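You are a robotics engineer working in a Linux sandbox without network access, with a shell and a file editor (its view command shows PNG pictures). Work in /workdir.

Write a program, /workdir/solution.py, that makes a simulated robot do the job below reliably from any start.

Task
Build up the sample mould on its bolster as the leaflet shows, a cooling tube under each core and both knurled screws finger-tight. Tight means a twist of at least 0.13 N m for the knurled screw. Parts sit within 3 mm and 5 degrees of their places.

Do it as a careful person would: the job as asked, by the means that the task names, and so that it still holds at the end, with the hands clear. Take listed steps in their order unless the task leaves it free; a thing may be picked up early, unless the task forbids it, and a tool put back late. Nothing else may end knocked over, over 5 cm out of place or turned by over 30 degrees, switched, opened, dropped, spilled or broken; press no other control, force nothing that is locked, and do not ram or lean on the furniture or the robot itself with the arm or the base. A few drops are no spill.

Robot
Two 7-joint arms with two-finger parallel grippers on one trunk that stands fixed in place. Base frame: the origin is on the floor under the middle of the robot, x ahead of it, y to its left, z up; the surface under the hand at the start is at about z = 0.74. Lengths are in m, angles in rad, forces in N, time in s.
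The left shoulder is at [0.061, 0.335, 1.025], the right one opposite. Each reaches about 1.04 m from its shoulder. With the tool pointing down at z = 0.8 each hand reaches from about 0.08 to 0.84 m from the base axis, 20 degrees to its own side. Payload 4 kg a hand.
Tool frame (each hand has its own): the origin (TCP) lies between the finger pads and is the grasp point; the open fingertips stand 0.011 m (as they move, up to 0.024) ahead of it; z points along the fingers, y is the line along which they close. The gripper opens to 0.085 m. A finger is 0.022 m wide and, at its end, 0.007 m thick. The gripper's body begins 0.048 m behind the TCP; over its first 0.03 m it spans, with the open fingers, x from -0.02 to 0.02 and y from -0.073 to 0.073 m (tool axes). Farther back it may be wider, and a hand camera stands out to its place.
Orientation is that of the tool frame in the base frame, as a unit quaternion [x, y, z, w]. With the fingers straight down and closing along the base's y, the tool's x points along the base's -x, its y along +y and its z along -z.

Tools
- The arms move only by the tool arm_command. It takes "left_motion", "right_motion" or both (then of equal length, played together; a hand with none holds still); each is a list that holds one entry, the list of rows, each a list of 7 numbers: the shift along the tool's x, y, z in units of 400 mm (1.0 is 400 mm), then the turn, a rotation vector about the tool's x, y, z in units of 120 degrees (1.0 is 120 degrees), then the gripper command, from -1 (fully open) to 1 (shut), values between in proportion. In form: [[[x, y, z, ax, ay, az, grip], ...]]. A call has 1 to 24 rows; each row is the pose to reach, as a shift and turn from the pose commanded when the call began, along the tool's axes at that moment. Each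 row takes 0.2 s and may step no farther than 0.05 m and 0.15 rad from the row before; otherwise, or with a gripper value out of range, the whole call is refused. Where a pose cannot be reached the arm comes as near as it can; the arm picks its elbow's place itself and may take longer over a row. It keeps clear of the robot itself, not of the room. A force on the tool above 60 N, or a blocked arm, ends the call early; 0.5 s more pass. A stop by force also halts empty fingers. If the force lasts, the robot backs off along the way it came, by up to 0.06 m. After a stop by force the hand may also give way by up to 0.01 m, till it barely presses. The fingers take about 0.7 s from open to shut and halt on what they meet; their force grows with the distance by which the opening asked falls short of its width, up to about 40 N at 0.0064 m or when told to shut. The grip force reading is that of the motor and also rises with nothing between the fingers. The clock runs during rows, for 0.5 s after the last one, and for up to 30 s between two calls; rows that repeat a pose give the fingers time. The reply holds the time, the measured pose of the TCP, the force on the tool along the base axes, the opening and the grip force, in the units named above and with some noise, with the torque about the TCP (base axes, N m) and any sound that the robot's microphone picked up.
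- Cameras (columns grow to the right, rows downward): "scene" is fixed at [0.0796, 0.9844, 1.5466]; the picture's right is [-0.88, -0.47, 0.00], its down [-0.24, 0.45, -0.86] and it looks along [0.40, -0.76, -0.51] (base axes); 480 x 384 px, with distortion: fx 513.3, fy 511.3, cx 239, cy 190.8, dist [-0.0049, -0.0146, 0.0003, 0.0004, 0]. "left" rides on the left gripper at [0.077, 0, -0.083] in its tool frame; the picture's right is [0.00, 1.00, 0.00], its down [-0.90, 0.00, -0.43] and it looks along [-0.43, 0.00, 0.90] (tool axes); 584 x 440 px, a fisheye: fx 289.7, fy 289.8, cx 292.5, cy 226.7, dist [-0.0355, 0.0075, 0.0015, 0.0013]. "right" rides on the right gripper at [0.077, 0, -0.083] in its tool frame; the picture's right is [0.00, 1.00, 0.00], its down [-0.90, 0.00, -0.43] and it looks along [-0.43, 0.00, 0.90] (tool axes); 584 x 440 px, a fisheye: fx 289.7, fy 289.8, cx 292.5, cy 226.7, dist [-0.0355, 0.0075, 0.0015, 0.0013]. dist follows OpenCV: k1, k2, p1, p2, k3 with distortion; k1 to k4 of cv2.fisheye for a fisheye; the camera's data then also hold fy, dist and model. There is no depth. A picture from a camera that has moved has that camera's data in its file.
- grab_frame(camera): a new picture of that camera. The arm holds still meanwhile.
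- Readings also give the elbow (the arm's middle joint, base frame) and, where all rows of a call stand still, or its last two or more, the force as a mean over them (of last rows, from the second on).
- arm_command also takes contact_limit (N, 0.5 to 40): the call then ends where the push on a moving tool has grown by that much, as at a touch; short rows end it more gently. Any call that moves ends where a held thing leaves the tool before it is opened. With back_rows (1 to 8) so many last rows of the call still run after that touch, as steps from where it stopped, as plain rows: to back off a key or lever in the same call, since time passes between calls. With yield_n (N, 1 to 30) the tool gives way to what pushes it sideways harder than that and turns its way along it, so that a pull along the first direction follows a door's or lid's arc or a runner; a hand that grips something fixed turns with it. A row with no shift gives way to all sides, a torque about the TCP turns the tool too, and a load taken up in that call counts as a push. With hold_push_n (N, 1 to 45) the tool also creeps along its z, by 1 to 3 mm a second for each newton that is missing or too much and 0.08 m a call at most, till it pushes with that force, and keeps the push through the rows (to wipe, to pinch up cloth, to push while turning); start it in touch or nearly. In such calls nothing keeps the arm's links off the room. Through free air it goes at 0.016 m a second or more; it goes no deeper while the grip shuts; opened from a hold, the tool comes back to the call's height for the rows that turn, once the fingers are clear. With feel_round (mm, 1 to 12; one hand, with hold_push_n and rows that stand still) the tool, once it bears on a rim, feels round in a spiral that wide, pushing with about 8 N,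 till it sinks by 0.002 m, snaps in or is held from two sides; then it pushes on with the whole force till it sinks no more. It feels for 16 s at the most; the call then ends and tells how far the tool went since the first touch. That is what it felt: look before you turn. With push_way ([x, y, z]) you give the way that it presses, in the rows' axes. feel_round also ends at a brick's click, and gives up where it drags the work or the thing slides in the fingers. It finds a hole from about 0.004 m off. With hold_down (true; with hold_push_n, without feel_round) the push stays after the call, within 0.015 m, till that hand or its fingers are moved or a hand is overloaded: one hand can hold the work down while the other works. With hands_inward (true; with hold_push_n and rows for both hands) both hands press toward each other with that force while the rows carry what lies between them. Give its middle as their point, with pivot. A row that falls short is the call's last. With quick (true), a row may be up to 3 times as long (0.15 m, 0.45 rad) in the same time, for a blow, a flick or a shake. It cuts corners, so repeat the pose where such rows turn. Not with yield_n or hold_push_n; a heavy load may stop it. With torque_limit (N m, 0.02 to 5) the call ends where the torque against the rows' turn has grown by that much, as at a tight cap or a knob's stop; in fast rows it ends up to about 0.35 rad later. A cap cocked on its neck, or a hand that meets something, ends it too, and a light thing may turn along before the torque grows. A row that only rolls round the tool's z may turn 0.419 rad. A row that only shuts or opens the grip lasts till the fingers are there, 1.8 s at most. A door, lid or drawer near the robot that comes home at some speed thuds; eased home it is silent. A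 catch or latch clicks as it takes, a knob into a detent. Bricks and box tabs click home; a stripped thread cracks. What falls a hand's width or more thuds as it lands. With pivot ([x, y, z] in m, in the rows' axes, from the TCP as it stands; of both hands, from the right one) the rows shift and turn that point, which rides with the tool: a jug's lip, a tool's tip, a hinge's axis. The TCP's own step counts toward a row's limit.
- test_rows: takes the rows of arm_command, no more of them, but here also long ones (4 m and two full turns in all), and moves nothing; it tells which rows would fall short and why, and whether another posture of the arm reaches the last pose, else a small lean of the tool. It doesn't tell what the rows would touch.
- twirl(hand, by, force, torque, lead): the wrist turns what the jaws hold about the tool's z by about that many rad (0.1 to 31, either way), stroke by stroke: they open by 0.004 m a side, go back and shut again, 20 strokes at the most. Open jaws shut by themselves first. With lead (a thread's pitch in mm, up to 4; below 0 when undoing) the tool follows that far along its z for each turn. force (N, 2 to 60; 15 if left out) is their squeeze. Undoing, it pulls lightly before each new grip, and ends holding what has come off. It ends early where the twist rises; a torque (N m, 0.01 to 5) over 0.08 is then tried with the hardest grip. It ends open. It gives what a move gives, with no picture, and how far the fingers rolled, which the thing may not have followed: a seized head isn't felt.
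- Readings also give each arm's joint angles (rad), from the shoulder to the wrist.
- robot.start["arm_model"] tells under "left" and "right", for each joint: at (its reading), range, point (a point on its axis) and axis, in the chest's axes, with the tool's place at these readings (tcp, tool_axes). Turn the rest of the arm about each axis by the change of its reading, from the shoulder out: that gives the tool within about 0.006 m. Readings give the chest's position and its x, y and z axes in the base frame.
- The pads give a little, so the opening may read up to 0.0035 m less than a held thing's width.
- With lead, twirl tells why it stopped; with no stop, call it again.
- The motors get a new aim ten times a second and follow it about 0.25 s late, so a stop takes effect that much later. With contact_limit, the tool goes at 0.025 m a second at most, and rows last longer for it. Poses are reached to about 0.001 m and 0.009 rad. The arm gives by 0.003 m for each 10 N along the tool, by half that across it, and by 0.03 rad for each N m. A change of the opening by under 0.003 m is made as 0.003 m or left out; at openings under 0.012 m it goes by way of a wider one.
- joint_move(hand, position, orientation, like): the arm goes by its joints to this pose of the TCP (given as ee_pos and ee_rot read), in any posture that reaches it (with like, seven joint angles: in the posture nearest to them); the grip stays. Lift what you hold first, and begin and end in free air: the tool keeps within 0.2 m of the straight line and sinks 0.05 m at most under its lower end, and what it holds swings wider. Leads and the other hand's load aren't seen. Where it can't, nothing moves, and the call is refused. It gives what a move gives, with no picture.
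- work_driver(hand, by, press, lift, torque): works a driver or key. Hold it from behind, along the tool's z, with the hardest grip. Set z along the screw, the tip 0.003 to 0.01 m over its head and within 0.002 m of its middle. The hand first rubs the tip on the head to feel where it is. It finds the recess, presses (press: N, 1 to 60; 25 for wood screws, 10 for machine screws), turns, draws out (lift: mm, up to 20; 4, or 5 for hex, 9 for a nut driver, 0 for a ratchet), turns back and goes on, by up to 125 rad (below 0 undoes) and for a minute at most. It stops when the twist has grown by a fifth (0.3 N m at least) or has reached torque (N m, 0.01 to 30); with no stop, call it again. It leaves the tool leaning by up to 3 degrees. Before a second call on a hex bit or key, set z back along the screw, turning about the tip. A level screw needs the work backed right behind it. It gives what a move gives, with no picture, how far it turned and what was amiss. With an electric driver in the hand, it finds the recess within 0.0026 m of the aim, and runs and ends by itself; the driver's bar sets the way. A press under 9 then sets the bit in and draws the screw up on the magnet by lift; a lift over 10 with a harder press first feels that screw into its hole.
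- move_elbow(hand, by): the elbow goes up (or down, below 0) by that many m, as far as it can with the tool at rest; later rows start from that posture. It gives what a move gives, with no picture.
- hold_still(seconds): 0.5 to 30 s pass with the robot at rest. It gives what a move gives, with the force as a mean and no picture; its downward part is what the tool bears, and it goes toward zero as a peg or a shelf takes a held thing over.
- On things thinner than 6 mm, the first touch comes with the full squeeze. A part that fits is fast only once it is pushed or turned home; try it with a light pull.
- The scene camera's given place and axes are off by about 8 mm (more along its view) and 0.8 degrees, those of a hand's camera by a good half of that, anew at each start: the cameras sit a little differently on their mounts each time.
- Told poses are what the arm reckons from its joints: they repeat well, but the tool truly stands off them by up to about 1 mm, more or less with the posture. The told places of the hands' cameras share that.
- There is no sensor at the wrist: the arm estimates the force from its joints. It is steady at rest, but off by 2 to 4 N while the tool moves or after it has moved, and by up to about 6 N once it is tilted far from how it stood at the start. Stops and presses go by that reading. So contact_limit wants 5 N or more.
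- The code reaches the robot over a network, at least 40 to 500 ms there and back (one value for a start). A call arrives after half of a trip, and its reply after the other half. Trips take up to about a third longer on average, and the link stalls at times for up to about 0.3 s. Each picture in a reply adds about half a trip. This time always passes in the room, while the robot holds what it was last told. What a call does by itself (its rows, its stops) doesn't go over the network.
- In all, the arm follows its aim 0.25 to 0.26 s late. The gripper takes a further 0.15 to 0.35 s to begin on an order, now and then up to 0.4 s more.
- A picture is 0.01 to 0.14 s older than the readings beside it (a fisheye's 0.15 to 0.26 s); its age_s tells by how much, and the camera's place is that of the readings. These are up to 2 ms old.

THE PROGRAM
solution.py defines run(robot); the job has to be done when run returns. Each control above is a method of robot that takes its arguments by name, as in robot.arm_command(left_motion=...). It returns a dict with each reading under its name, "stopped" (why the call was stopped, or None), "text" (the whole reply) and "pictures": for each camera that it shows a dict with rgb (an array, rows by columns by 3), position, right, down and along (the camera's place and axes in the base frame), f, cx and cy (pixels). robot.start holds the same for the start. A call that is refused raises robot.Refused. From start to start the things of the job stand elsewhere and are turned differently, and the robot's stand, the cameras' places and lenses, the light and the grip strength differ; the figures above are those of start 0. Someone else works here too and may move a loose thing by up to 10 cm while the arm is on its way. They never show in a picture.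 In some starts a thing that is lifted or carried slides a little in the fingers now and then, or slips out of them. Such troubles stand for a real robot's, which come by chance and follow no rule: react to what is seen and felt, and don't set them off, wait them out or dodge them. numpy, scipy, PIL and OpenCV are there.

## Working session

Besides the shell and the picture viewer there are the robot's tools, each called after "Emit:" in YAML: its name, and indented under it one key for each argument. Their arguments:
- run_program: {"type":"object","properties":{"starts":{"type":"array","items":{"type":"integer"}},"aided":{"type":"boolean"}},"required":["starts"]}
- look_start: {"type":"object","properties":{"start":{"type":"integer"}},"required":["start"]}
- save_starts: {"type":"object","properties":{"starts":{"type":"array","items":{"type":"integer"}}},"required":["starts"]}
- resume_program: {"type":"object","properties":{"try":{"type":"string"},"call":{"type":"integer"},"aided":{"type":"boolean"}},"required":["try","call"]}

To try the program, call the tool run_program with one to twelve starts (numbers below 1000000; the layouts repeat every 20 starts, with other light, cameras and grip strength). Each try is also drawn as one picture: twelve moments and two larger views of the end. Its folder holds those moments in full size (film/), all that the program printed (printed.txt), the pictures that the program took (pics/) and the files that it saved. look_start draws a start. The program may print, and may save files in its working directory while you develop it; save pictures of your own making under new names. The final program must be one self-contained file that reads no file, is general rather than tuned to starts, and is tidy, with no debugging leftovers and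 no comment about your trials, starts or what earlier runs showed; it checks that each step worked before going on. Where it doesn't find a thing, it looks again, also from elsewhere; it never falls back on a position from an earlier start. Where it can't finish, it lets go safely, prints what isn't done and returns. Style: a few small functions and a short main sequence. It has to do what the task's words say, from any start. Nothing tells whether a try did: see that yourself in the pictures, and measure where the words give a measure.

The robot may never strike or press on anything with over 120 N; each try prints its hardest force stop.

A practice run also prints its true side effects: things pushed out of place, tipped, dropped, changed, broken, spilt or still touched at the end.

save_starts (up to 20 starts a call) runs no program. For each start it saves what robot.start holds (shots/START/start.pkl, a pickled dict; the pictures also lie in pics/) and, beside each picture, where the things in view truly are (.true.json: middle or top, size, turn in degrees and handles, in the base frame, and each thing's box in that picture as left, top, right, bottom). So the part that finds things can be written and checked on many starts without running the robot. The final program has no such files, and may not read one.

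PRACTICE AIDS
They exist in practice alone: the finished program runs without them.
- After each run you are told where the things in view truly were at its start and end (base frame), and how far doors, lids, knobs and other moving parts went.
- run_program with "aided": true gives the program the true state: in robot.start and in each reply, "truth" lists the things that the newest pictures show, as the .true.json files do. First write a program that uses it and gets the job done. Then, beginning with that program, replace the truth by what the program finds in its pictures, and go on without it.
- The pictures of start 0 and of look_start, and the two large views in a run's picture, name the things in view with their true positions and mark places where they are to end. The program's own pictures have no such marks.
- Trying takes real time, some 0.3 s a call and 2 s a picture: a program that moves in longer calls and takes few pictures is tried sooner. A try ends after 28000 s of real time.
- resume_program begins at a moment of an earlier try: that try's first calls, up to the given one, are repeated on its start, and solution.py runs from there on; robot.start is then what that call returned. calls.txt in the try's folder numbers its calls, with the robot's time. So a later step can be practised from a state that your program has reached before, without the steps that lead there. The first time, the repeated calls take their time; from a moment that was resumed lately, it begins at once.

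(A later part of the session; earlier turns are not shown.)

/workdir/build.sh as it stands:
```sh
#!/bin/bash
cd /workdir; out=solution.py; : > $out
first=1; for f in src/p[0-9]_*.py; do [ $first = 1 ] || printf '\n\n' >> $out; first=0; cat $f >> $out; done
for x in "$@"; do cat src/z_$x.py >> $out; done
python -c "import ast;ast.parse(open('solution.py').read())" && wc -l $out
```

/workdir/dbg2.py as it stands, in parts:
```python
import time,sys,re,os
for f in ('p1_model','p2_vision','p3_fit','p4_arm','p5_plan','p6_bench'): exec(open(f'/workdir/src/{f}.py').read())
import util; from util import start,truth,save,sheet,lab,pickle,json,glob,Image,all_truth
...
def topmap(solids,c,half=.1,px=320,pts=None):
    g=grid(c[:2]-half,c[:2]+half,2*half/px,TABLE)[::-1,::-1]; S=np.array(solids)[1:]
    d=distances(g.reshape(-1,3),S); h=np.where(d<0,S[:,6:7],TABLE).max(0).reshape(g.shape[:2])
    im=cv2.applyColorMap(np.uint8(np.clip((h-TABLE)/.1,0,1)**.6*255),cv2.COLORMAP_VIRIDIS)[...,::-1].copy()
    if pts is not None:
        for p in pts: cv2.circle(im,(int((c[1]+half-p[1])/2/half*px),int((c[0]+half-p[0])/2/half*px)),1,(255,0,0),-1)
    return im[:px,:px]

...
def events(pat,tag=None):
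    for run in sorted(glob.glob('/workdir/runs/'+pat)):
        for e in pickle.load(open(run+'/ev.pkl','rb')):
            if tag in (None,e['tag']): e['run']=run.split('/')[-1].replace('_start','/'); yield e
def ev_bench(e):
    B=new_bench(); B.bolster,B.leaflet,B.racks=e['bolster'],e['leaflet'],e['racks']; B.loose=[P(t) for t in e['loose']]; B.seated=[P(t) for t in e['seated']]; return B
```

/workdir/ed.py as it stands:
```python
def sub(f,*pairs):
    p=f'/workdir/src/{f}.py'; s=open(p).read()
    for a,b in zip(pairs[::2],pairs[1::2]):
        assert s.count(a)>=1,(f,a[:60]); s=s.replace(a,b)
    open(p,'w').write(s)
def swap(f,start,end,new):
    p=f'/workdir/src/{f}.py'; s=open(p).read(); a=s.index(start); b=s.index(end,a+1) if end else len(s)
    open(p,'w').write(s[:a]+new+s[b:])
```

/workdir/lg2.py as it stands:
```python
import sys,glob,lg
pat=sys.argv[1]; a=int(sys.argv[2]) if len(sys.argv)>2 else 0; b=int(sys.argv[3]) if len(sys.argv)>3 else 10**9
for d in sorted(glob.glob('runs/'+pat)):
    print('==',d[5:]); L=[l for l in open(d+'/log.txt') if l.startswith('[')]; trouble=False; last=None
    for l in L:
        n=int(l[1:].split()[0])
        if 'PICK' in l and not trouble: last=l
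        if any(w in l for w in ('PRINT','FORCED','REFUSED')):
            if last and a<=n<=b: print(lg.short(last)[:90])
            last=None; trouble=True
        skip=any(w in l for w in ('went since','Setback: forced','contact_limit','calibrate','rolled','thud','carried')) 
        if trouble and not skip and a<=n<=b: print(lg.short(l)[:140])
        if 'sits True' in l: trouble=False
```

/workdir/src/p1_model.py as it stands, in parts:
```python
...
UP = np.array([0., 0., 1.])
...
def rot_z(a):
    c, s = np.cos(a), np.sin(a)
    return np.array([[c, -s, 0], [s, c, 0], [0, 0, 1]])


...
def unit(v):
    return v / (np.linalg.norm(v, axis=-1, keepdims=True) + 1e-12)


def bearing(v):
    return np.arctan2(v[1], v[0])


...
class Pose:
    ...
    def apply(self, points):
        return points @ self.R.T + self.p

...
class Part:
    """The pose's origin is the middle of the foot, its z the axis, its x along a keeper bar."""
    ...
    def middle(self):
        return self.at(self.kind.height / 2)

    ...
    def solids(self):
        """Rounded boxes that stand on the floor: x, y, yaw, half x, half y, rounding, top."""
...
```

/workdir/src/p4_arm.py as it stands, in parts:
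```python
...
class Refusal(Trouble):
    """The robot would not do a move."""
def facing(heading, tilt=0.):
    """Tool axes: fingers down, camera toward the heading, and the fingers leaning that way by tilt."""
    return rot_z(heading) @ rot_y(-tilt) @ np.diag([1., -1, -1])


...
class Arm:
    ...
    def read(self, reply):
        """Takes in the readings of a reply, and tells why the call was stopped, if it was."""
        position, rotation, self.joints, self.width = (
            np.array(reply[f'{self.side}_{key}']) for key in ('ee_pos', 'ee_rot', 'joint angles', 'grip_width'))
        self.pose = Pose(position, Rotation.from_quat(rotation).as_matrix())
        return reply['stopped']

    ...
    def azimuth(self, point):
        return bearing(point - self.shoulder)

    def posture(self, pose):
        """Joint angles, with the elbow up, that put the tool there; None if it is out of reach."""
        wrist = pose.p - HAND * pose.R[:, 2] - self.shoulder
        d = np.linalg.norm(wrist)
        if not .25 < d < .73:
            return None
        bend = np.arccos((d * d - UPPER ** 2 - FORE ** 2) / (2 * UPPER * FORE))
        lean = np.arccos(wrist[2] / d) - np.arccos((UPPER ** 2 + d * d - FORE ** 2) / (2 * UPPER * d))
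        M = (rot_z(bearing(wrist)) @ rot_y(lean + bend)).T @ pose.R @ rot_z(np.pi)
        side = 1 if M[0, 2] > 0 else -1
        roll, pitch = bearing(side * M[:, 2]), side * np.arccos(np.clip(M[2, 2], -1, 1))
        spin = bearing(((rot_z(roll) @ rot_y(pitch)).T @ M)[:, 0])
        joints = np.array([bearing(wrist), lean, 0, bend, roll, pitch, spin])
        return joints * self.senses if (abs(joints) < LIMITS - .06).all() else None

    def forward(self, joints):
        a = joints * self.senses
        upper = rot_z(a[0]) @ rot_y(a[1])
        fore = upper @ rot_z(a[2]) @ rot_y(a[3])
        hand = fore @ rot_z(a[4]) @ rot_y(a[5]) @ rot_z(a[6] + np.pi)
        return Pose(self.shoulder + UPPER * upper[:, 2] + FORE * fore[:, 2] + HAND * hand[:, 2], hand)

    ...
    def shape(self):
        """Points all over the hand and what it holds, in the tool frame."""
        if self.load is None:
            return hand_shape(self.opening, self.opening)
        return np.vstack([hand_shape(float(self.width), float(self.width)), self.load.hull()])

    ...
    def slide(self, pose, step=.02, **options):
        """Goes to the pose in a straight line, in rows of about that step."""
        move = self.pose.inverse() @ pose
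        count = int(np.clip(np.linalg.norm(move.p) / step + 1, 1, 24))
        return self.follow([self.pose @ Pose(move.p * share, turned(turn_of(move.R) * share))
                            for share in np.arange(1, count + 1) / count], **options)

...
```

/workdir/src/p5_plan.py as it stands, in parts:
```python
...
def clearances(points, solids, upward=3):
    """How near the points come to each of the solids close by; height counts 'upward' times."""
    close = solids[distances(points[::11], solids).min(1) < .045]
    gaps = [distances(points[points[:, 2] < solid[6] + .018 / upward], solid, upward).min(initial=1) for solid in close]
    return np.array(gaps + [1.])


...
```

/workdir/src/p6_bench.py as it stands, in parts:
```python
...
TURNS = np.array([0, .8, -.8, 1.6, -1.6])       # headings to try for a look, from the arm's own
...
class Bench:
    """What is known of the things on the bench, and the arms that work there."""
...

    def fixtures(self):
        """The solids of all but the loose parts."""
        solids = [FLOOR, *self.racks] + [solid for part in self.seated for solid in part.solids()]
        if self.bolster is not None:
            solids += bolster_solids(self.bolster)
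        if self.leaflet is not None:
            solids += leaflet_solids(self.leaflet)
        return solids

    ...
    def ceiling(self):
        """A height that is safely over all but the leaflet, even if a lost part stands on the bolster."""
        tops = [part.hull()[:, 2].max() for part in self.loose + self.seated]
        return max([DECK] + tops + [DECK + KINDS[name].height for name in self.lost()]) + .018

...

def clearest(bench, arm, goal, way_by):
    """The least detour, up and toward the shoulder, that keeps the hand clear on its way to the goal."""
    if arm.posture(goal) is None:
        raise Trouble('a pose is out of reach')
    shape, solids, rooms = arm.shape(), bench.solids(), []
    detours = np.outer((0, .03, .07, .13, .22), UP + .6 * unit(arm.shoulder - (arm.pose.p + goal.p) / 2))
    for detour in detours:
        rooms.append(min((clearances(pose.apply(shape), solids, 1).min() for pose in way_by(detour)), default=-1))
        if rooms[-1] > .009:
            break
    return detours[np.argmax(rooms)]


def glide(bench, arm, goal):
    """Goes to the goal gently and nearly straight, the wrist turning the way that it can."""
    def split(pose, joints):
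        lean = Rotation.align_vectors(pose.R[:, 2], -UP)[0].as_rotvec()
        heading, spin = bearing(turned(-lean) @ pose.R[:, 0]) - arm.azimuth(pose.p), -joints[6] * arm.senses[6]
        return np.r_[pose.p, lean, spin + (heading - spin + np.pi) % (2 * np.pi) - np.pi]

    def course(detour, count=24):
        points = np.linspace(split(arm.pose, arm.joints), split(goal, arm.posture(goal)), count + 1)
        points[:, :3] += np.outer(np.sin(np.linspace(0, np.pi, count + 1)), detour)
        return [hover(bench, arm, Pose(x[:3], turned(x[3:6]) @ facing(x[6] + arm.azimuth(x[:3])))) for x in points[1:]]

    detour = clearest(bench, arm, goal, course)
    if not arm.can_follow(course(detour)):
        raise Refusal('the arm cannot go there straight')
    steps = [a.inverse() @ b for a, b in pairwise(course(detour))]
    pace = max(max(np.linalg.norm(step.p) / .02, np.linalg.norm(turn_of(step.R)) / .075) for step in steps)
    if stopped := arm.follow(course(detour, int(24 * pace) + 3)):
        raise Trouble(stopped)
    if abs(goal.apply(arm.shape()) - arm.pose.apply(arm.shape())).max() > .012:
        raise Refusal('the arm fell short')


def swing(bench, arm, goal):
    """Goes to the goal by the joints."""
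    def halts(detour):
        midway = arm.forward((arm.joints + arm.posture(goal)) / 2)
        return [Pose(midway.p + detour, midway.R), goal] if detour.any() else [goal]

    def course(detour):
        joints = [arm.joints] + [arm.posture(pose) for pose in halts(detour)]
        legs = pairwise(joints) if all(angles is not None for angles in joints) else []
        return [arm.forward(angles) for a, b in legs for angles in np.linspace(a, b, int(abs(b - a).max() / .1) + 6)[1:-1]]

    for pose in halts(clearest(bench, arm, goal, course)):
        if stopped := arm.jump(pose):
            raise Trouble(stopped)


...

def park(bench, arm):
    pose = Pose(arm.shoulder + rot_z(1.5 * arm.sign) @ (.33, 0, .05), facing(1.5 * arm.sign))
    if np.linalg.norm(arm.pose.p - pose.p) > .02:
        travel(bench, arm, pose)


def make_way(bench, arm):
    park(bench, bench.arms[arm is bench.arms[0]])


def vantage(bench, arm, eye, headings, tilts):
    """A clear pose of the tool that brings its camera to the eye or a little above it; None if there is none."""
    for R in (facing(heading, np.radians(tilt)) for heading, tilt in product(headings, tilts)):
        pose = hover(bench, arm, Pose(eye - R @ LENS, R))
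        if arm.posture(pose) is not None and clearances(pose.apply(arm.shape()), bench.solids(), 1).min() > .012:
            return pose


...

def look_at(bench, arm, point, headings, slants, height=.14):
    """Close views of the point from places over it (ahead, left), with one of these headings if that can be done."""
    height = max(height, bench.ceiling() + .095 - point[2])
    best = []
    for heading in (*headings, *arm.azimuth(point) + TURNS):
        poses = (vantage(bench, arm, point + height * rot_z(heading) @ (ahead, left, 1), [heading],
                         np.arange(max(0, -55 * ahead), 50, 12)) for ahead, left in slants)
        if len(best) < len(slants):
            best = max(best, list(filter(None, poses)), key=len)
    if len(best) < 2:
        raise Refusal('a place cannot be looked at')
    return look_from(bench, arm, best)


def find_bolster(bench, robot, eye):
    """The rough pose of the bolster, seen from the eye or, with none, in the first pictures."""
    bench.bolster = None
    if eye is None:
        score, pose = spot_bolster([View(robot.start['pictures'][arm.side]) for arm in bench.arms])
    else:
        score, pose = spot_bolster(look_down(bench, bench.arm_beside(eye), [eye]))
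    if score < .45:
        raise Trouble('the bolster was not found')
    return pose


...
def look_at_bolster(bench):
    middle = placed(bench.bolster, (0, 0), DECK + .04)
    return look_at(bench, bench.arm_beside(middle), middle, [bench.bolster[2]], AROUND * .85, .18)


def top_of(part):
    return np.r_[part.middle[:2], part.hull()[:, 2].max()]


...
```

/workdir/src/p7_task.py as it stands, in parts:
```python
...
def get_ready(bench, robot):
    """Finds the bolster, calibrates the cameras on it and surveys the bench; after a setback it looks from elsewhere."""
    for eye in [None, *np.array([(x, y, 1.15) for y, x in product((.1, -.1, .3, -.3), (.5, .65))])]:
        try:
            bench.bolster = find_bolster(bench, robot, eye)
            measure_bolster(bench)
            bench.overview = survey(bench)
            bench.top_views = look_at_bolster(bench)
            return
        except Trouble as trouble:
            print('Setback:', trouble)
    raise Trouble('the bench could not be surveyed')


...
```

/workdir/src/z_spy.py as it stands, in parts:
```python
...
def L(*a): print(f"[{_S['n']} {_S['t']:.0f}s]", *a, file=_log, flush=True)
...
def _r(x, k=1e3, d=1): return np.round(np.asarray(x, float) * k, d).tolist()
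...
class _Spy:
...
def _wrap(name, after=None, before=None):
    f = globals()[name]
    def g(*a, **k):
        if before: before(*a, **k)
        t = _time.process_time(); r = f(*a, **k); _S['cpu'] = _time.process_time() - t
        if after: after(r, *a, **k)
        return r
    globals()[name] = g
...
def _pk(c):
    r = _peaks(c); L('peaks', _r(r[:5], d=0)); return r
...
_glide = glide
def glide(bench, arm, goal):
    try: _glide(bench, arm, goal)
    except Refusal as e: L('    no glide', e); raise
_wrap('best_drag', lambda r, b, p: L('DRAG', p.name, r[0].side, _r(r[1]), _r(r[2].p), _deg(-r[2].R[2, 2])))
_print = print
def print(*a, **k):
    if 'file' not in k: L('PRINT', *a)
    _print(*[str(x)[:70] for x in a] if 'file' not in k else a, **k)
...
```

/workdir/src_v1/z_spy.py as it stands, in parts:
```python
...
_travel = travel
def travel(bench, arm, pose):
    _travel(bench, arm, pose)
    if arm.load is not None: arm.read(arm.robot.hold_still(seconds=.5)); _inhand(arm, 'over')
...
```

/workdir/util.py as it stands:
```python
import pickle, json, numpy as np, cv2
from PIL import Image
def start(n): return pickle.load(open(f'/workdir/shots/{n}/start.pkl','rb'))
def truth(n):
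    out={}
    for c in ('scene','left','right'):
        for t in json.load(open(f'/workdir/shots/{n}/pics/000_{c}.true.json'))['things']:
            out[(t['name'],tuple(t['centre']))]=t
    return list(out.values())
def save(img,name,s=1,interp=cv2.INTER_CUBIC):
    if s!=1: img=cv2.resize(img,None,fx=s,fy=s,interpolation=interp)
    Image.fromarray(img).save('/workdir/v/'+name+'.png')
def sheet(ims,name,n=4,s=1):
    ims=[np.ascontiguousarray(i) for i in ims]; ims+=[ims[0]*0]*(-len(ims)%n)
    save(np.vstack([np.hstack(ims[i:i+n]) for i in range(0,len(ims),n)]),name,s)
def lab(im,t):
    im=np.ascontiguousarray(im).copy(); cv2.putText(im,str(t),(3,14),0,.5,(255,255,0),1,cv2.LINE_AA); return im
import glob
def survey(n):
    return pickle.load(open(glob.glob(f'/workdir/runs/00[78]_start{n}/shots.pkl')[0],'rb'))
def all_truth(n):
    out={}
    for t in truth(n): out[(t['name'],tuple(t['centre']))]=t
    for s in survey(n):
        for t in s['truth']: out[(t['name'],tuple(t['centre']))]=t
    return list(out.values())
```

```bash
cd /workdir; f(){ awk -v a=$2 -v b=$3 '{n=substr($1,2)+0; if(n>=a&&n<=b) print}' runs/$1/log.txt | cut -c1-${4:-230}; }; f 021_start112 0 140 200; python lg2.py '021_start112' 400 800 | head -40; python lg2.py '021_start117'; grep -n -B6 -A3 "88 N" runs/021_start117/log.txt | cut -c1-260
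```

```text
[0 0s] PRINT Setback: the bolster was not found
[4 18s] PRINT Setback: the bolster was not found
[31 67s] calibrate [-1.4, -2.9, -4.4, -5.9, 0.4, 5.0] [670.4, 29.6, 0.1] 0.87
[56 124s] calibrate [0.7, -0.4, -0.4, -4.4, -0.9, -3.1] [669.8, 28.9, 0.1] 0.84
[111 201s] survey cpu 23 MB 290 missing [] lying [('screw', [466.0, -414.0, 750.0]), ('screw', [831.0, -317.0, 750.0])] bolster [670.0, 29.0, 0.0]
[126 246s] inspect tube shift [-0.1, -0.1, 0.0] lean 0 [0.8, 0.8] err [-0.1, -0.7, 0.0] tilt 0
[126 246s] PICK tube left cost 0.06 at [575.9, 266.3, 795.2] tilt 12 head 0.0 -> [701.7, 77.8, 823.2] 12 -30.0 w 10.0
[129 255s]     arm_command l {'contact_limit': 8} [575.8, 266.0, 795.1] F [-0.3, 0.6, 2.6] w 0.0196 | 
[135 266s]     arm_command l {'contact_limit': 6} [701.8, 78.8, 823.3] F [-1.7, 0.7, 7.3] w 0.0101 | 
== 021_start112
[405] sits True core [-0 0 0.3] [0.54 0.55] err [0.1 -1.8 -0.5] tilt 0
[439] PICK core right cost 0.13 at [549 118 787] tilt 0 head 15 -> [634 -16.8 827] 0 30 w 
[452] REFUSED joint_move it found no way there; nothing moved {position: [0.62 0.11 0.93] like: [0.38 0.8 0 1.02 0 1.32 -0.38]} [[-1.316 0.0
[463] sits True core [0.5 -0.1 1] [0.52 0.52] err [0.1 -0.8 -0.5] tilt 0
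[497] PICK keeper right cost 0.33 at [701 -161 765] tilt 12 head 20 -> [634 24.6 845] 12 9
[519] PRINT a place cannot be looked at
[575] PRINT a place cannot be looked at
[631] PRINT a place cannot be looked at
[687] survey MB 464 missing [] lying [(screw [467 -412 750]) (screw [831 -317 750])]
[687] PRINT a place cannot be looked at
[743] PRINT a place cannot be looked at
[799] PRINT a place cannot be looked at
== 021_start117
[368] PICK keeper left cost 0.22 at [668 305 763] tilt 0 head -69 -> [655 80.9 843] 0 -90 
[371] PRINT the fingers met something on their way down
[430] gone keeper [669 306 746] err [-41.2 -36.5 0] tilt 0
[430] peaks [[713 324 752] [741 380 892]]
[442] stray bench [keeper] -> [] keeper at [711 343 746] lean 0 0.67 err [0.6 0.7 0] tilt 0 cpu 17
[448] inspect keeper shift [-0.2 -0.7 0] lean 0 [0.67 0.67] err [0.4 -0 0] tilt 0
[448] PICK keeper left cost 0.22 at [710 342 763] tilt 0 head -71 -> [655 80.9 843] 0 -90 w 44
[469] sits True keeper [0.7 0.5 -0.7] [0.73 0.73] err [-0.2 0.9 0] tilt 0
[538] PICK screw right cost 1.05 at [754 -22 767] tilt 13 head 43 -> [624 -143 767] 13 41 
[542] PRINT the knurled screw is not in the fingers
[555] peaks [[738 -29 756]]
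[568] stray deck [screw] -> [] screw at [746 -26 750] lean 90 0.56 cpu 9
[578] inspect screw shift [0.6 -0.6 0] lean 90 [0.58 0.58]
[578] PICK screw left cost 1.21 at [745 -25.4 767] tilt 15 head -47 -> [639 313 767] 15 -69 w 32
[599] inspect screw shift [0.8 0.9 0] lean 90 [0.57 0.57]
[599] PICK screw left cost 0.45 at [615 303 769] tilt 52 head 22 -> [583 99.9 832] 38 90 w 20
[614] joint_move l [619 60.7 833] w 0.0852 | TOUCH
[614] PRINT TOUCH
[624] peaks [[586 79 816] [570 83 892]]
[636] sits True screw [0.6 0 0.6] [0.74 0.74]
86-[581 1078s]     arm_command l {'contact_limit': 8} [745.3, -25.2, 767.0] F [-0.6, -0.8, -1.0] w 0.0425 | 
87-[587 1092s]     arm_command l {'contact_limit': 6} [640.4, 314.1, 766.0] F [-2.2, -2.2, 1.1] w 0.0307 | 
88-[599 1110s] inspect screw shift [0.8, 0.9, 0.0] lean 90 [0.57, 0.57] 
89-[599 1110s] PICK screw left cost 0.45 at [615.7, 303.6, 769.0] tilt 52 head 22.0 -> [583.8, 99.9, 832.9] 38 90.0 w 20.0
90-[603 1126s]     arm_command l {'contact_limit': 8} [615.6, 303.7, 768.1] F [1.4, -1.3, -2.4] w 0.0305 | 
91-[610 1140s]     arm_command l {'contact_limit': 6} [584.0, 99.4, 833.2] F [-2.2, -0.7, -0.4] w 0.0199 | stopped in row 13 (left hand): the force on the tool changed by as much as was asked; the 
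92:[614 1147s]     joint_move l {} [619.8, 60.7, 833.5] F [-6.6, 2.5, 2.3] w 0.0852 | stopped (left hand): the force on the tool passed its limit at 88 N (the readings are from
93:[614 1147s] PRINT Setback: stopped (left hand): the force on the tool passed its limit at 88 N (the readings are from after the stop); the commanded pose is now the measured one
94-[624 1165s] peaks [[586.0, 79.0, 816.0], [570.0, 83.0, 892.0]]
95-[636 1181s] sits True screw [0.6, 0.0, 0.6] [0.74, 0.74] 
96-[645 1201s] stray deck ['screw'] -> [] screw at [585.0, 81.0, 807.0] lean 0 0.73  cpu 10
```

```bash
cd /workdir && export OMP_NUM_THREADS=1 OPENBLAS_NUM_THREADS=1; sed -n '606,620p' runs/021_start117/calls.txt; cat > solution.py <<'EOF'
import pickle
def run(robot):
    s=robot.start
    print({k:v for k,v in s.items() if k.startswith('left_')})
EOF
cat > u23.py <<'EOF'
exec(open('dbg2.py').read())
e=list(events('021_start112','survey'))[-1]; B=ev_bench(e); print(B.leaflet,B.ceiling())
p=[p for p in B.loose if p.name=='screw' and p.middle[0]>.8][0]; print(p.middle,bearing(p.axis))
for arm in B.arms:
  pt=top_of(p); height=max(.14,B.ceiling()+.095-pt[2])
  for h in (bearing(p.axis),bearing(p.axis)+np.pi,*arm.azimuth(pt)+TURNS):
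    print(arm.side,round(h,2),[vantage(B,arm,pt+height*rot_z(h)@(a,l,1),[h],np.arange(0,50,12)) is not None for a,l in [(0,.5),(0,0),(0,-.5)]])
sheet([topmap(B.solids(),np.array([.7,-.2,0]),.35,500)],'look',1)
EOF
python u23.py
```

```text
606 1128.7 s test_rows
607 1134.3 s arm_command
608 1135.7 s arm_command
609 1136.7 s arm_command
610 1140.2 s arm_command
611 1141.4 s arm_command
612 1142.6 s arm_command
613 1144.2 s arm_command
614 1147.0 s joint_move
615 1152.3 s joint_move
616 1155.7 s joint_move
617 1156.8 s hold_still
618 1156.9 s grab_frame
619 1159.5 s joint_move
620 1160.6 s hold_still
[ 0.85108916 -0.05591185 -0.03490659] 0.8490000000000001
[ 0.83123606 -0.31677572  0.75      ] 2.4569167339323874
left 2.46 [False, False, False]
left 5.6 [False, False, False]
left -0.7 [False, False, False]
left 0.1 [False, False, False]
left -1.5 [False, False, False]
left 0.9 [False, False, False]
left -2.3 [False, False, False]
right 2.46 [False, False, False]
right 5.6 [False, True, True]
right 0.02 [True, True, True]
right 0.82 [True, True, True]
right -0.78 [False, True, True]
right 1.62 [True, False, False]
right -1.58 [False, False, True]
```

Emit:
resume_program:
  try: "021_start117"
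  call: 613
  aided: true

```text
start 117: the program ran to its end; ended at 1144 s after 0 calls; force stops 0; side effects: none; picture: runs/022_start117/film.png
truly, at the start (base frame, m): brass cooling tube middle [0.56, 0.367, 0.765], turned 102.0 degrees; mould core middle [0.562, 0.464, 0.766], turned -144.0 degrees; bronze stripper ring middle [0.754, -0.265, 0.746], turned 43.0 degrees; brass cooling tube middle [0.784, 0.326, 0.765], turned -37.0 degrees; mould core middle [0.473, 0.107, 0.766], turned -12.0 degrees; bronze stripper ring middle [0.464, -0.007, 0.746], turned -70.0 degrees; brass cooling tube middle [0.529, 0.557, 0.765], turned 176.0 degrees; mould core middle [0.771, 0.372, 0.766], turned -137.0 degrees; bronze stripper ring middle [0.605, -0.303, 0.746], turned 118.0 degrees; brass cooling tube middle [0.616, 0.431, 0.765], turned -79.0 degrees; mould core middle [0.462, 0.52, 0.766], turned -172.0 degrees; bronze stripper ring middle [0.706, -0.396, 0.746], turned -75.0 degrees; keeper bar middle [0.669, 0.305, 0.746], turned -69.0 degrees; keeper bar middle [0.68, -0.125, 0.746], turned 14.0 degrees; copper sprue puller middle [0.419, -0.228, 0.764], turned 10.0 degrees; thick guide pillar middle [0.688, -0.236, 0.784], turned -95.0 degrees
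truly, at the end (base frame, m): brass cooling tube middle [0.656, 0.034, 0.793], turned 72.0 degrees; mould core middle [0.656, 0.126, 0.806], turned -174.0 degrees; bronze stripper ring middle [0.754, -0.265, 0.746], turned 43.0 degrees; brass cooling tube middle [0.584, 0.034, 0.793], turned -79.0 degrees; mould core middle [0.584, 0.034, 0.806], turned -13.0 degrees; bronze stripper ring middle [0.464, -0.007, 0.746], turned -70.0 degrees; brass cooling tube middle [0.656, 0.126, 0.793], turned 131.0 degrees; mould core middle [0.656, 0.034, 0.806], turned -175.0 degrees; bronze stripper ring middle [0.605, -0.303, 0.746], turned 118.0 degrees; brass cooling tube middle [0.584, 0.126, 0.793], turned -109.0 degrees; mould core middle [0.584, 0.126, 0.806], turned 145.0 degrees; bronze stripper ring middle [0.706, -0.396, 0.746], turned -75.0 degrees; keeper bar middle [0.656, 0.08, 0.798], turned -90.0 degrees; keeper bar middle [0.584, 0.081, 0.798], turned 90.0 degrees; copper sprue puller middle [0.62, 0.08, 0.792], turned 41.0 degrees; thick guide pillar middle [0.688, -0.236, 0.784], turned -95.0 degrees
{'left_ee_pos': [0.5837, 0.0989, 0.8745], 'left_ee_rot': [0.666, 0.67, -0.231, 0.232], 'left_force': [-1.0, 0.1, -1.9], 'left_mean force': [-1.01, 0.11, -1.89], 'left_moment': [-0.01, 0.27, 0.16], 'left_grip_width': 0.0847, 'left_gripper_force': 0.0, 'left_joint angles': [-0.499, 1.131, -1.197, 1.518, -2.642, -0.812, 1.023], 'left_elbow': [0.3871, 0.5193, 1.2088]}
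```

```bash
cd /workdir && export OMP_NUM_THREADS=1 OPENBLAS_NUM_THREADS=1; cat > u24.py <<'EOF'
exec(open('dbg2.py').read())
e=[e for e in events('021_start117') if e['n']<614][-1]; B=ev_bench(e); arm=B.arms[0]
arm.joints=np.array([-0.499, 1.131, -1.197, 1.518, -2.642, -0.812, 1.023]); arm.pose=Pose(np.array([0.5837, 0.0989, 0.8745]),Rotation.from_quat([0.666, 0.67, -0.231, 0.232]).as_matrix())
print('fk',arm.forward(arm.joints).p, 'model posture',arm.posture(arm.pose))
stands=[]
def look_from(b,a,poses): stands.extend(poses); return []
look_at_bolster(B); goal=stands[0]; print('goal',goal.p,arm.posture(goal).round(2))
for s in np.linspace(0,1,9): print(round(s,2),arm.forward(arm.joints+(arm.posture(goal)-arm.joints)*s).p.round(3))
_c=clearest
def clearest(bench,arm,goal,way_by):
    for d in np.outer((0, .03, .07, .13, .22), UP + .6 * unit(arm.shoulder - (arm.pose.p + goal.p) / 2)):
        W=way_by(d); print(d.round(2),min((clearances(p.apply(arm.shape()), bench.solids(), 1).min() for p in W), default=-1), [p.p.round(3).tolist() for p in W[:12:3]])
    raise SystemExit
swing(B,arm,goal)
EOF
python u24.py
```

```text
fk [0.59115865 0.09496983 0.86415214] model posture [ 0.07558693  0.76461352  0.          1.54236762 -0.84382438  0.97102322
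 -1.10880818]
goal [0.57341334 0.1573907  0.929     ] [ 0.32  0.64  0.    1.33  0.    1.17 -0.32]
0.0 [0.591 0.095 0.864]
0.12 [0.693 0.114 0.846]
0.25 [0.77  0.104 0.881]
0.38 [0.8   0.06  0.934]
0.5 [0.779 0.002 0.969]
0.62 [ 0.722 -0.037  0.969]
0.75 [ 0.656 -0.026  0.941]
0.88 [0.604 0.044 0.917]
1.0 [0.573 0.157 0.929]
[-0.  0.  0.] -0.005100167977581949 [[0.618, 0.101, 0.853], [0.696, 0.114, 0.847], [0.758, 0.109, 0.872], [0.794, 0.082, 0.912]]
[-0.02  0.01  0.03] -0.011577102503582015 [[0.603, 0.11, 0.848], [0.643, 0.157, 0.814], [0.69, 0.201, 0.803], [0.739, 0.237, 0.814]]
[-0.04  0.01  0.08] -0.011429167467311707 [[0.615, 0.1, 0.849], [0.686, 0.115, 0.834], [0.746, 0.118, 0.86], [0.783, 0.1, 0.911]]
[-0.07  0.03  0.15] -0.008446095982486357 [[0.618, 0.103, 0.851], [0.696, 0.122, 0.851], [0.758, 0.123, 0.897], [0.788, 0.101, 0.968]]
[-0.12  0.05  0.25] 0.005013234359584561 [[0.62, 0.104, 0.856], [0.704, 0.128, 0.871], [0.769, 0.132, 0.934], [0.799, 0.112, 1.019]]
```

```bash
cd /workdir && export OMP_NUM_THREADS=1 OPENBLAS_NUM_THREADS=1; python - <<'EOF'
from ed import *
sub('p6_bench','''    def fixtures(self):''','''    def other(self, arm):
        return self.arms[arm is self.arms[0]]

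    def fixtures(self):''')
swap('p6_bench','def clearest','def glide','''def clearest(bench, arm, goal, way_by):
    """The least detour, up and toward the shoulder, that keeps the hand clear on its way to the goal."""
    if arm.posture(goal) is None:
        raise Refusal('a pose is out of reach')
    shape, solids, rooms = arm.shape(), bench.solids(), []
    detours = np.outer((0, .03, .07, .13, .22), arm.inward((arm.pose.p + goal.p) / 2))
    for detour in detours:
        rooms.append(min((clearances(pose.apply(shape), solids, 1).min() for pose in way_by(detour)), default=-1))
        if rooms[-1] > .009:
            break
    if max(rooms) < 0:
        raise Refusal('something is in the way')
    return detours[np.argmax(rooms)]


''')
sub('p4_arm','''    def posture(self, pose):''','''    def inward(self, point):
        """The way from the point up and toward the shoulder."""
        return UP + .6 * unit(self.shoulder - point)

    def posture(self, pose):''')
sub('p6_bench','''def swing(bench, arm, goal):
    """Goes to the goal by the joints."""''','''def swing(bench, arm, goal, roll=1.5):
    """Goes to the goal by the joints, unless upper arm and forearm would have to roll farther than that."""''',
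'''    for pose in halts(clearest(bench, arm, goal, course)):
        if stopped''','''    detour = clearest(bench, arm, goal, course)
    if abs(arm.posture(goal) - arm.joints)[[2, 4]].sum() > roll:
        raise Refusal('the way is hard to foresee')
    for pose in halts(detour):
        if stopped''','''    park(bench, bench.arms[arm is bench.arms[0]])''','''    park(bench, bench.other(arm))''')
swap('p6_bench','def travel','def park','''def vault(bench, arm, goal):
    """Goes to the goal by way of a high place, where the arm has room to take its usual posture."""
    heading = arm.azimuth(arm.pose.p)
    arm.slide(Pose(arm.pose.p + .1 * arm.inward(arm.pose.p), arm.pose.R))
    for pose in (Pose(arm.shoulder + .45 * rot_z(heading)[:, 0], facing(heading)), goal):
        swing(bench, arm, pose, roll=np.inf)


def travel(bench, arm, goal):
    """Takes the hand to the goal; a load is carried gently wherever the arm can do so."""
    for way in (glide, swing, vault, glide) if arm.load else (swing, vault, glide):
        with suppress(Refusal):
            return way(bench, arm, goal)
    raise Refusal('the arm found no clear way')


''')
swap('p6_bench','def look_at(','def find_bolster','''def look_at(bench, arm, point, headings, slants, height=.14):
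    """Close views of the point from places over it (ahead, left); by this arm and these headings if they will do."""
    height, best = max(height, bench.ceiling() + .095 - point[2]), (arm, [])
    for arm in (arm, bench.other(arm)):
        for heading in (*headings, *arm.azimuth(point) + TURNS):
            poses = [vantage(bench, arm, point + height * rot_z(heading) @ (ahead, left, 1), [heading],
                             np.arange(max(0, -55 * ahead), 50, 12)) for ahead, left in slants]
            if all(poses):
                return look_from(bench, arm, poses)
            best = max(best, (arm, list(filter(None, poses))), key=lambda way: len(way[1]))
    if len(best[1]) < 2:
        raise Refusal('a place cannot be looked at')
    return look_from(bench, *best)


''')
sub('p7_task','product((.1, -.1, .3, -.3), (.5, .65))','product((.1, -.1, .3, -.3), (.65, .5))')
s=open('src/z_spy.py').read()
s=s.replace("_wrap('best_drag'","_wrap('vault', before=lambda b, a, g: L('    VAULT', a.side, _r(a.joints, 1, 1), _r(g.p, d=0)))\n_wrap('best_drag'")
open('src/z_spy.py','w').write(s)
EOF
cat > mk.py <<'EOF'
exec(open('dbg2.py').read())
e=[e for e in events('021_start117') if e['n']<614][-1]
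st={k:e[k] for k in ('bolster','leaflet','racks','loose','seated')}
open('src/z_test.py','w').write(f'''
import pickle as _pk
_st=_pk.loads({pickle.dumps(st)!r})
def _run(robot):
    B=Bench(robot); B.bolster,B.leaflet,B.racks=_st['bolster'],_st['leaflet'],_st['racks']
    B.loose,B.seated=([Part(t[0],Pose(t[1],t[2])) for t in _st[k]] for k in ('loose','seated'))
    look_at_bolster(B); _print([a.joints.round(2) for a in B.arms])
''')
EOF
python mk.py; ./build.sh spy test
```

```text
1761 solution.py
```

Emit:
resume_program:
  try: "021_start117"
  call: 613
  aided: true

```text
start 117: the program ran to its end; ended at 1166 s after 11 calls; force stops 0; side effects: none; picture: runs/023_start117/film.png
truly, at the start (base frame, m): brass cooling tube middle [0.56, 0.367, 0.765], turned 102.0 degrees; mould core middle [0.562, 0.464, 0.766], turned -144.0 degrees; bronze stripper ring middle [0.754, -0.265, 0.746], turned 43.0 degrees; brass cooling tube middle [0.784, 0.326, 0.765], turned -37.0 degrees; mould core middle [0.473, 0.107, 0.766], turned -12.0 degrees; bronze stripper ring middle [0.464, -0.007, 0.746], turned -70.0 degrees; brass cooling tube middle [0.529, 0.557, 0.765], turned 176.0 degrees; mould core middle [0.771, 0.372, 0.766], turned -137.0 degrees; bronze stripper ring middle [0.605, -0.303, 0.746], turned 118.0 degrees; brass cooling tube middle [0.616, 0.431, 0.765], turned -79.0 degrees; mould core middle [0.462, 0.52, 0.766], turned -172.0 degrees; bronze stripper ring middle [0.706, -0.396, 0.746], turned -75.0 degrees; keeper bar middle [0.669, 0.305, 0.746], turned -69.0 degrees; keeper bar middle [0.68, -0.125, 0.746], turned 14.0 degrees; copper sprue puller middle [0.419, -0.228, 0.764], turned 10.0 degrees; thick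 guide pillar middle [0.688, -0.236, 0.784], turned -95.0 degrees
truly, at the end (base frame, m): mould core middle [0.656, 0.126, 0.806], turned -174.0 degrees; bronze stripper ring middle [0.754, -0.265, 0.746], turned 43.0 degrees; mould core middle [0.584, 0.034, 0.806], turned -13.0 degrees; bronze stripper ring middle [0.464, -0.007, 0.746], turned -70.0 degrees; mould core middle [0.656, 0.034, 0.806], turned -175.0 degrees; bronze stripper ring middle [0.605, -0.303, 0.746], turned 118.0 degrees; mould core middle [0.584, 0.126, 0.806], turned 145.0 degrees; bronze stripper ring middle [0.706, -0.396, 0.746], turned -75.0 degrees; keeper bar middle [0.656, 0.08, 0.798], turned -90.0 degrees; keeper bar middle [0.584, 0.081, 0.798], turned 90.0 degrees; copper sprue puller middle [0.62, 0.08, 0.792], turned 41.0 degrees; thick guide pillar middle [0.688, -0.236, 0.784], turned -95.0 degrees; thin guide pillar middle [0.556, -0.209, 0.784], turned -127.0 degrees; knurled screw middle [0.584, 0.08, 0.806], turned 112.0 degrees; knurled screw middle [0.656, 0.08, 0.806], turned 94.0 degrees; pin block middle [0.495, -0.22, 0.749], turned -90.0 degrees
[array([ 0.56,  0.81,  0.  ,  1.01, -0.  ,  1.32, -0.56]), array([-1.46,  0.05,  0.05,  1.72, -0.  ,  1.37,  0.01])]
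calls 11 t 1165.8 cpu 1 MB 134
```

```bash
cd /workdir; d=$(ls -d runs/0*_start117 | tail -1); cut -c1-250 $d/log.txt; tail -16 $d/calls.txt | tr '\n' ';'; python lg2.py '021_start10[678]' | cut -c1-125
```

```text
[0 0s]     VAULT left [-0.5, 1.1, -1.2, 1.5, -2.6, -0.8, 1.0] [573.0, 157.0, 929.0]
609 1136.7 s arm_command;610 1140.2 s arm_command;611 1141.4 s arm_command;612 1142.6 s arm_command;613 1144.2 s arm_command;614 1146.4 s arm_command;615 1155.0 s joint_move;616 1156.8 s joint_move;617 1157.8 s hold_still;618 1157.9 s grab_frame;619 1160.6 s joint_move;620 1161.6 s hold_still;621 1161.7 s grab_frame;622 1164.7 s joint_move;623 1165.8 s hold_still;624 1165.9 s grab_frame;== 021_start106
[431] PICK screw right cost 0.42 at [672 -194 766] tilt 58 head 96 -> [556 14.2 833] 32 -9
[438] PRINT the held thing left the tool
[452] peaks [[542 -147 752] [546 -107 856]]
[465] stray deck [screw] -> [] screw at [541 -146 755] lean 178 0.6 cpu 8
[475] inspect screw shift [-1 0.4 -0.8] lean 73 [0.55 0.56]
[475] PICK screw left cost 0.31 at [384 -59.8 767] tilt 47 head -35 -> [558 41.3 833] 26 75 w 20
[497] sits True screw [0.6 0.1 0.6] [0.74 0.75]
[625] PICK ring right cost 0.38 at [713 -360 764] tilt 0 head 0 -> [556 -15 828] 0 45 w 40
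[630] PRINT the stripper ring is not in the fingers
[644] peaks []
[700] peaks [[725 -362 752] [705 -318 892]]
[713] stray bench [ring] -> [] ring at [712 -360 746] lean 0 0.82 err [0.1 1.4 0] tilt 0 cpu 7
[719] inspect ring shift [0.1 -0.4 0] lean 0 [0.82 0.83] err [0.2 1 0] tilt 0
[719] PICK ring right cost 0.39 at [712 -360 764] tilt 0 head -30 -> [556 -15 828] 0 75 w 40
[742] sits True ring [0.3 0.3 0.5] [0.77 0.78] err [0.2 1 0] tilt 0
[748] PICK ring left cost 0.43 at [387 -7.1 764] tilt 0 head -15 -> [484 77 828] 0 -45 w 4
[753] PRINT the stripper ring is not in the fingers
[766] peaks [[398 65 752] [422 45 864]]
[778] stray deck [ring] -> [] ring at [410 60 746] lean 0 0.82 err [0.1 0.2 0] tilt 180 cpu 9
[784] inspect ring shift [-0.1 -0.1 0] lean 0 [0.82 0.82] err [-0.1 0.1 0] tilt 180
[784] PICK ring left cost 0.42 at [409 60.1 764] tilt 0 head 0 -> [484 77 828] 0 -75 w 40
[805] sits True ring [1.1 -0 0.1] [0.78 0.78] err [0.2 1 0] tilt 180
== 021_start107
[462] PICK screw right cost 0.26 at [582 -522 766] tilt 58 head 4 -> [605 -86.3 833] 32 -9
[463] REFUSED joint_move it found no way there; nothing moved {position: [0.58 -0.52 0.87] like: [-0.68 0.71 -0 2.24 0.86 -0.
[470] r [596 -240 891] w 0 | the held thing left the tool
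[470] PRINT the held thing left the tool
[483] peaks []
[538] peaks [[502 -566 756]]
[551] stray bench [screw] -> [] screw at [498 -565 750] lean 90 0.61 cpu 7
[560] inspect screw shift [1.3 2.7 -0.8] lean 73 [0.53 0.54]
[560] PICK screw right cost 0.37 at [625 -420 768] tilt 17 head -127 -> [634 -440 768] 17 -34 w 20
[582] inspect screw shift [1.2 2 0] lean 73 [0.54 0.55]
[582] PICK screw right cost 0.32 at [619 -427 767] tilt 2 head -36 -> [616 -440 767] 2 12 w 20
[603] inspect screw shift [0.5 3.4 0] lean 73 [0.54 0.56]
[603] PICK screw right cost 0.35 at [606 -437 766] tilt 59 head 8 -> [610 -78 833] 14 -60 w 20
[604] REFUSED joint_move it found no way there; nothing moved {position: [0.61 -0.44 0.87] like: [-0.48 0.72 -0 2.29 0.68 -0.
[626] sits True screw [-0.3 -0.1 0.1] [0.74 0.74]
[657] PICK screw right cost 0.28 at [591 -494 764] tilt 64 head -43 -> [533 -84.1 833] 26 
[662] PRINT the knurled screw is not in the fingers
[676] peaks []
[731] peaks [[558 -466 752]]
[744] stray bench [screw] -> [] screw at [554 -461 750] lean 90 0.56 cpu 8
[753] inspect screw shift [0.4 0 0] lean 90 [0.56 0.56]
[753] PICK screw right cost 0.44 at [554 -461 765] tilt 0 head 139 -> [609 -517 765] 0 4 w 20
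[775] inspect screw shift [-1.3 2.2 0] lean 90 [0.58 0.58]
[775] PICK screw right cost 0.59 at [580 -516 766] tilt 58 head 3 -> [533 -52.5 833] 32 90 w 20
[797] sits True screw [-0.2 0 0.7] [0.75 0.75]
== 021_start108
[174] PICK tube left cost 0.02 at [425 475 793] tilt 0 head 15 -> [534 76.3 821] 0 -30 w 1
[181] PRINT the held thing left the tool
[194] peaks []
[250] peaks [[671 321 748]]
[262] stray bench [tube] -> [] tube at [672 309 746] lean 92 0.73 err [-0 -1 0.1] tilt 93 cpu 7
[268] inspect tube shift [-0.2 -0.2 0] lean 0 [0.79 0.79] err [-0.1 -0.1 0] tilt 0
[268] PICK tube left cost 0.03 at [380 323 793] tilt 0 head 0 -> [534 76.3 821] 0 -0 w 10
[289] sits True tube [0.3 0.7 -2.5] [0.78 0.78] err [0.2 0.3 0] tilt 0
[316] PICK tube left cost 0.04 at [571 301 793] tilt 0 head -0 -> [534 -15.7 821] 0 -30 w 
[321] PRINT the cooling tube is not in the fingers
[334] peaks [[560 216 860]]
[346] stray deck [tube] -> [tube] cpu 2
[402] peaks [[547 297 748]]
[414] stray bench [tube] -> [] tube at [537 296 746] lean 92 0.74 err [-0.8 -1 0.1] tilt 93 cpu 8
[423] inspect tube shift [-0.2 0.1 0] lean 92 [0.71 0.73] err [-1 -0.9 0.1] tilt 93
[423] PICK tube left cost 0.30 at [509 291 767] tilt 38 head 10 -> [570 324 792] 54 90 w 10
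[442] inspect tube shift [1 -0.8 0] lean 0 [0.79 0.79] err [0.2 -0.5 0] tilt 0
[442] PICK tube left cost 0.04 at [571 301 793] tilt 0 head -30 -> [534 -15.7 821] 0 -60 w 10
[450] l [534 -16.1 840] w 0 | the held thing left the tool
[451] width 0
[451] PRINT the cooling tube is not in the fingers
[511] survey MB 454 missing [tube] lying [(screw [560 -274 750]) (screw [640 -249 750])]
[520] peaks [[532 -16 784] [528 -12 872]]
[533] stray deck [tube] -> [] tube at [538 -23 794] lean 71 0.74 err [0.8 -0.1 -0.1] tilt 68 cpu 8
[542] inspect tube shift [0.2 0.1 -0.1] lean 72 [0.54 0.74] err [1 0 -0.2] tilt 68
[542] PICK tube right cost 0.11 at [546 -44.8 820] tilt 40 head 111 -> [619 -193 795] 32 -60 w 10
[561] inspect tube shift [0.6 3.5 0] lean 0 [0.79 0.8] err [-0.2 -0.2 0] tilt 0
[561] PICK tube right cost 0.03 at [610 -174 793] tilt 0 head 15 -> [534 -15.7 821] 0 30 w 10
[584] sits True tube [0.2 0.3 -1.7] [0.76 0.76] err [0.2 0.3 0] tilt 0
[962] PICK ring right cost 0.37 at [591 -388 764] tilt 0 head 0 -> [606 -15.7 828] 0 45 w 
[967] PRINT the stripper ring is not in the fingers
[981] peaks []
[1037] peaks [[587 -395 748]]
[1050] stray bench [ring] -> [] ring at [592 -411 746] lean 0 0.83 err [-0.1 0.3 0] tilt 0 cpu 8
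[1056] inspect ring shift [0.1 -0.7 0] lean 0 [0.84 0.84] err [-0.2 -0 0] tilt 0
[1056] PICK ring right cost 0.38 at [721 -235 764] tilt 0 head 15 -> [606 -15.7 828] 0 75 w 40
[1078] sits True ring [0.5 0.2 0.5] [0.78 0.78] err [0.2 0.3 0] tilt 0
[1115] PICK ring right cost 0.40 at [433 -94.4 764] tilt 0 head 30 -> [534 -15.7 828] 0 45
[1119] PRINT the stripper ring is not in the fingers
[1132] peaks [[420 0 752]]
[1144] stray deck [ring] -> [] ring at [436 1 746] lean 0 0.82 err [-0.1 -0.5 0] tilt 0 cpu 7
[1151] inspect ring shift [0.5 1 0] lean 0 [0.84 0.84] err [0.4 0.5 0] tilt 0
[1151] PICK ring right cost 0.42 at [436 1.5 764] tilt 0 head 16 -> [534 -15.7 828] 0 45 w 40
[1173] sits True ring [0.2 0.1 0.1] [0.77 0.77] err [0.2 0.3 0] tilt 0
```

```bash
cd /workdir && ./build.sh spy
```

```text
1754 solution.py
```

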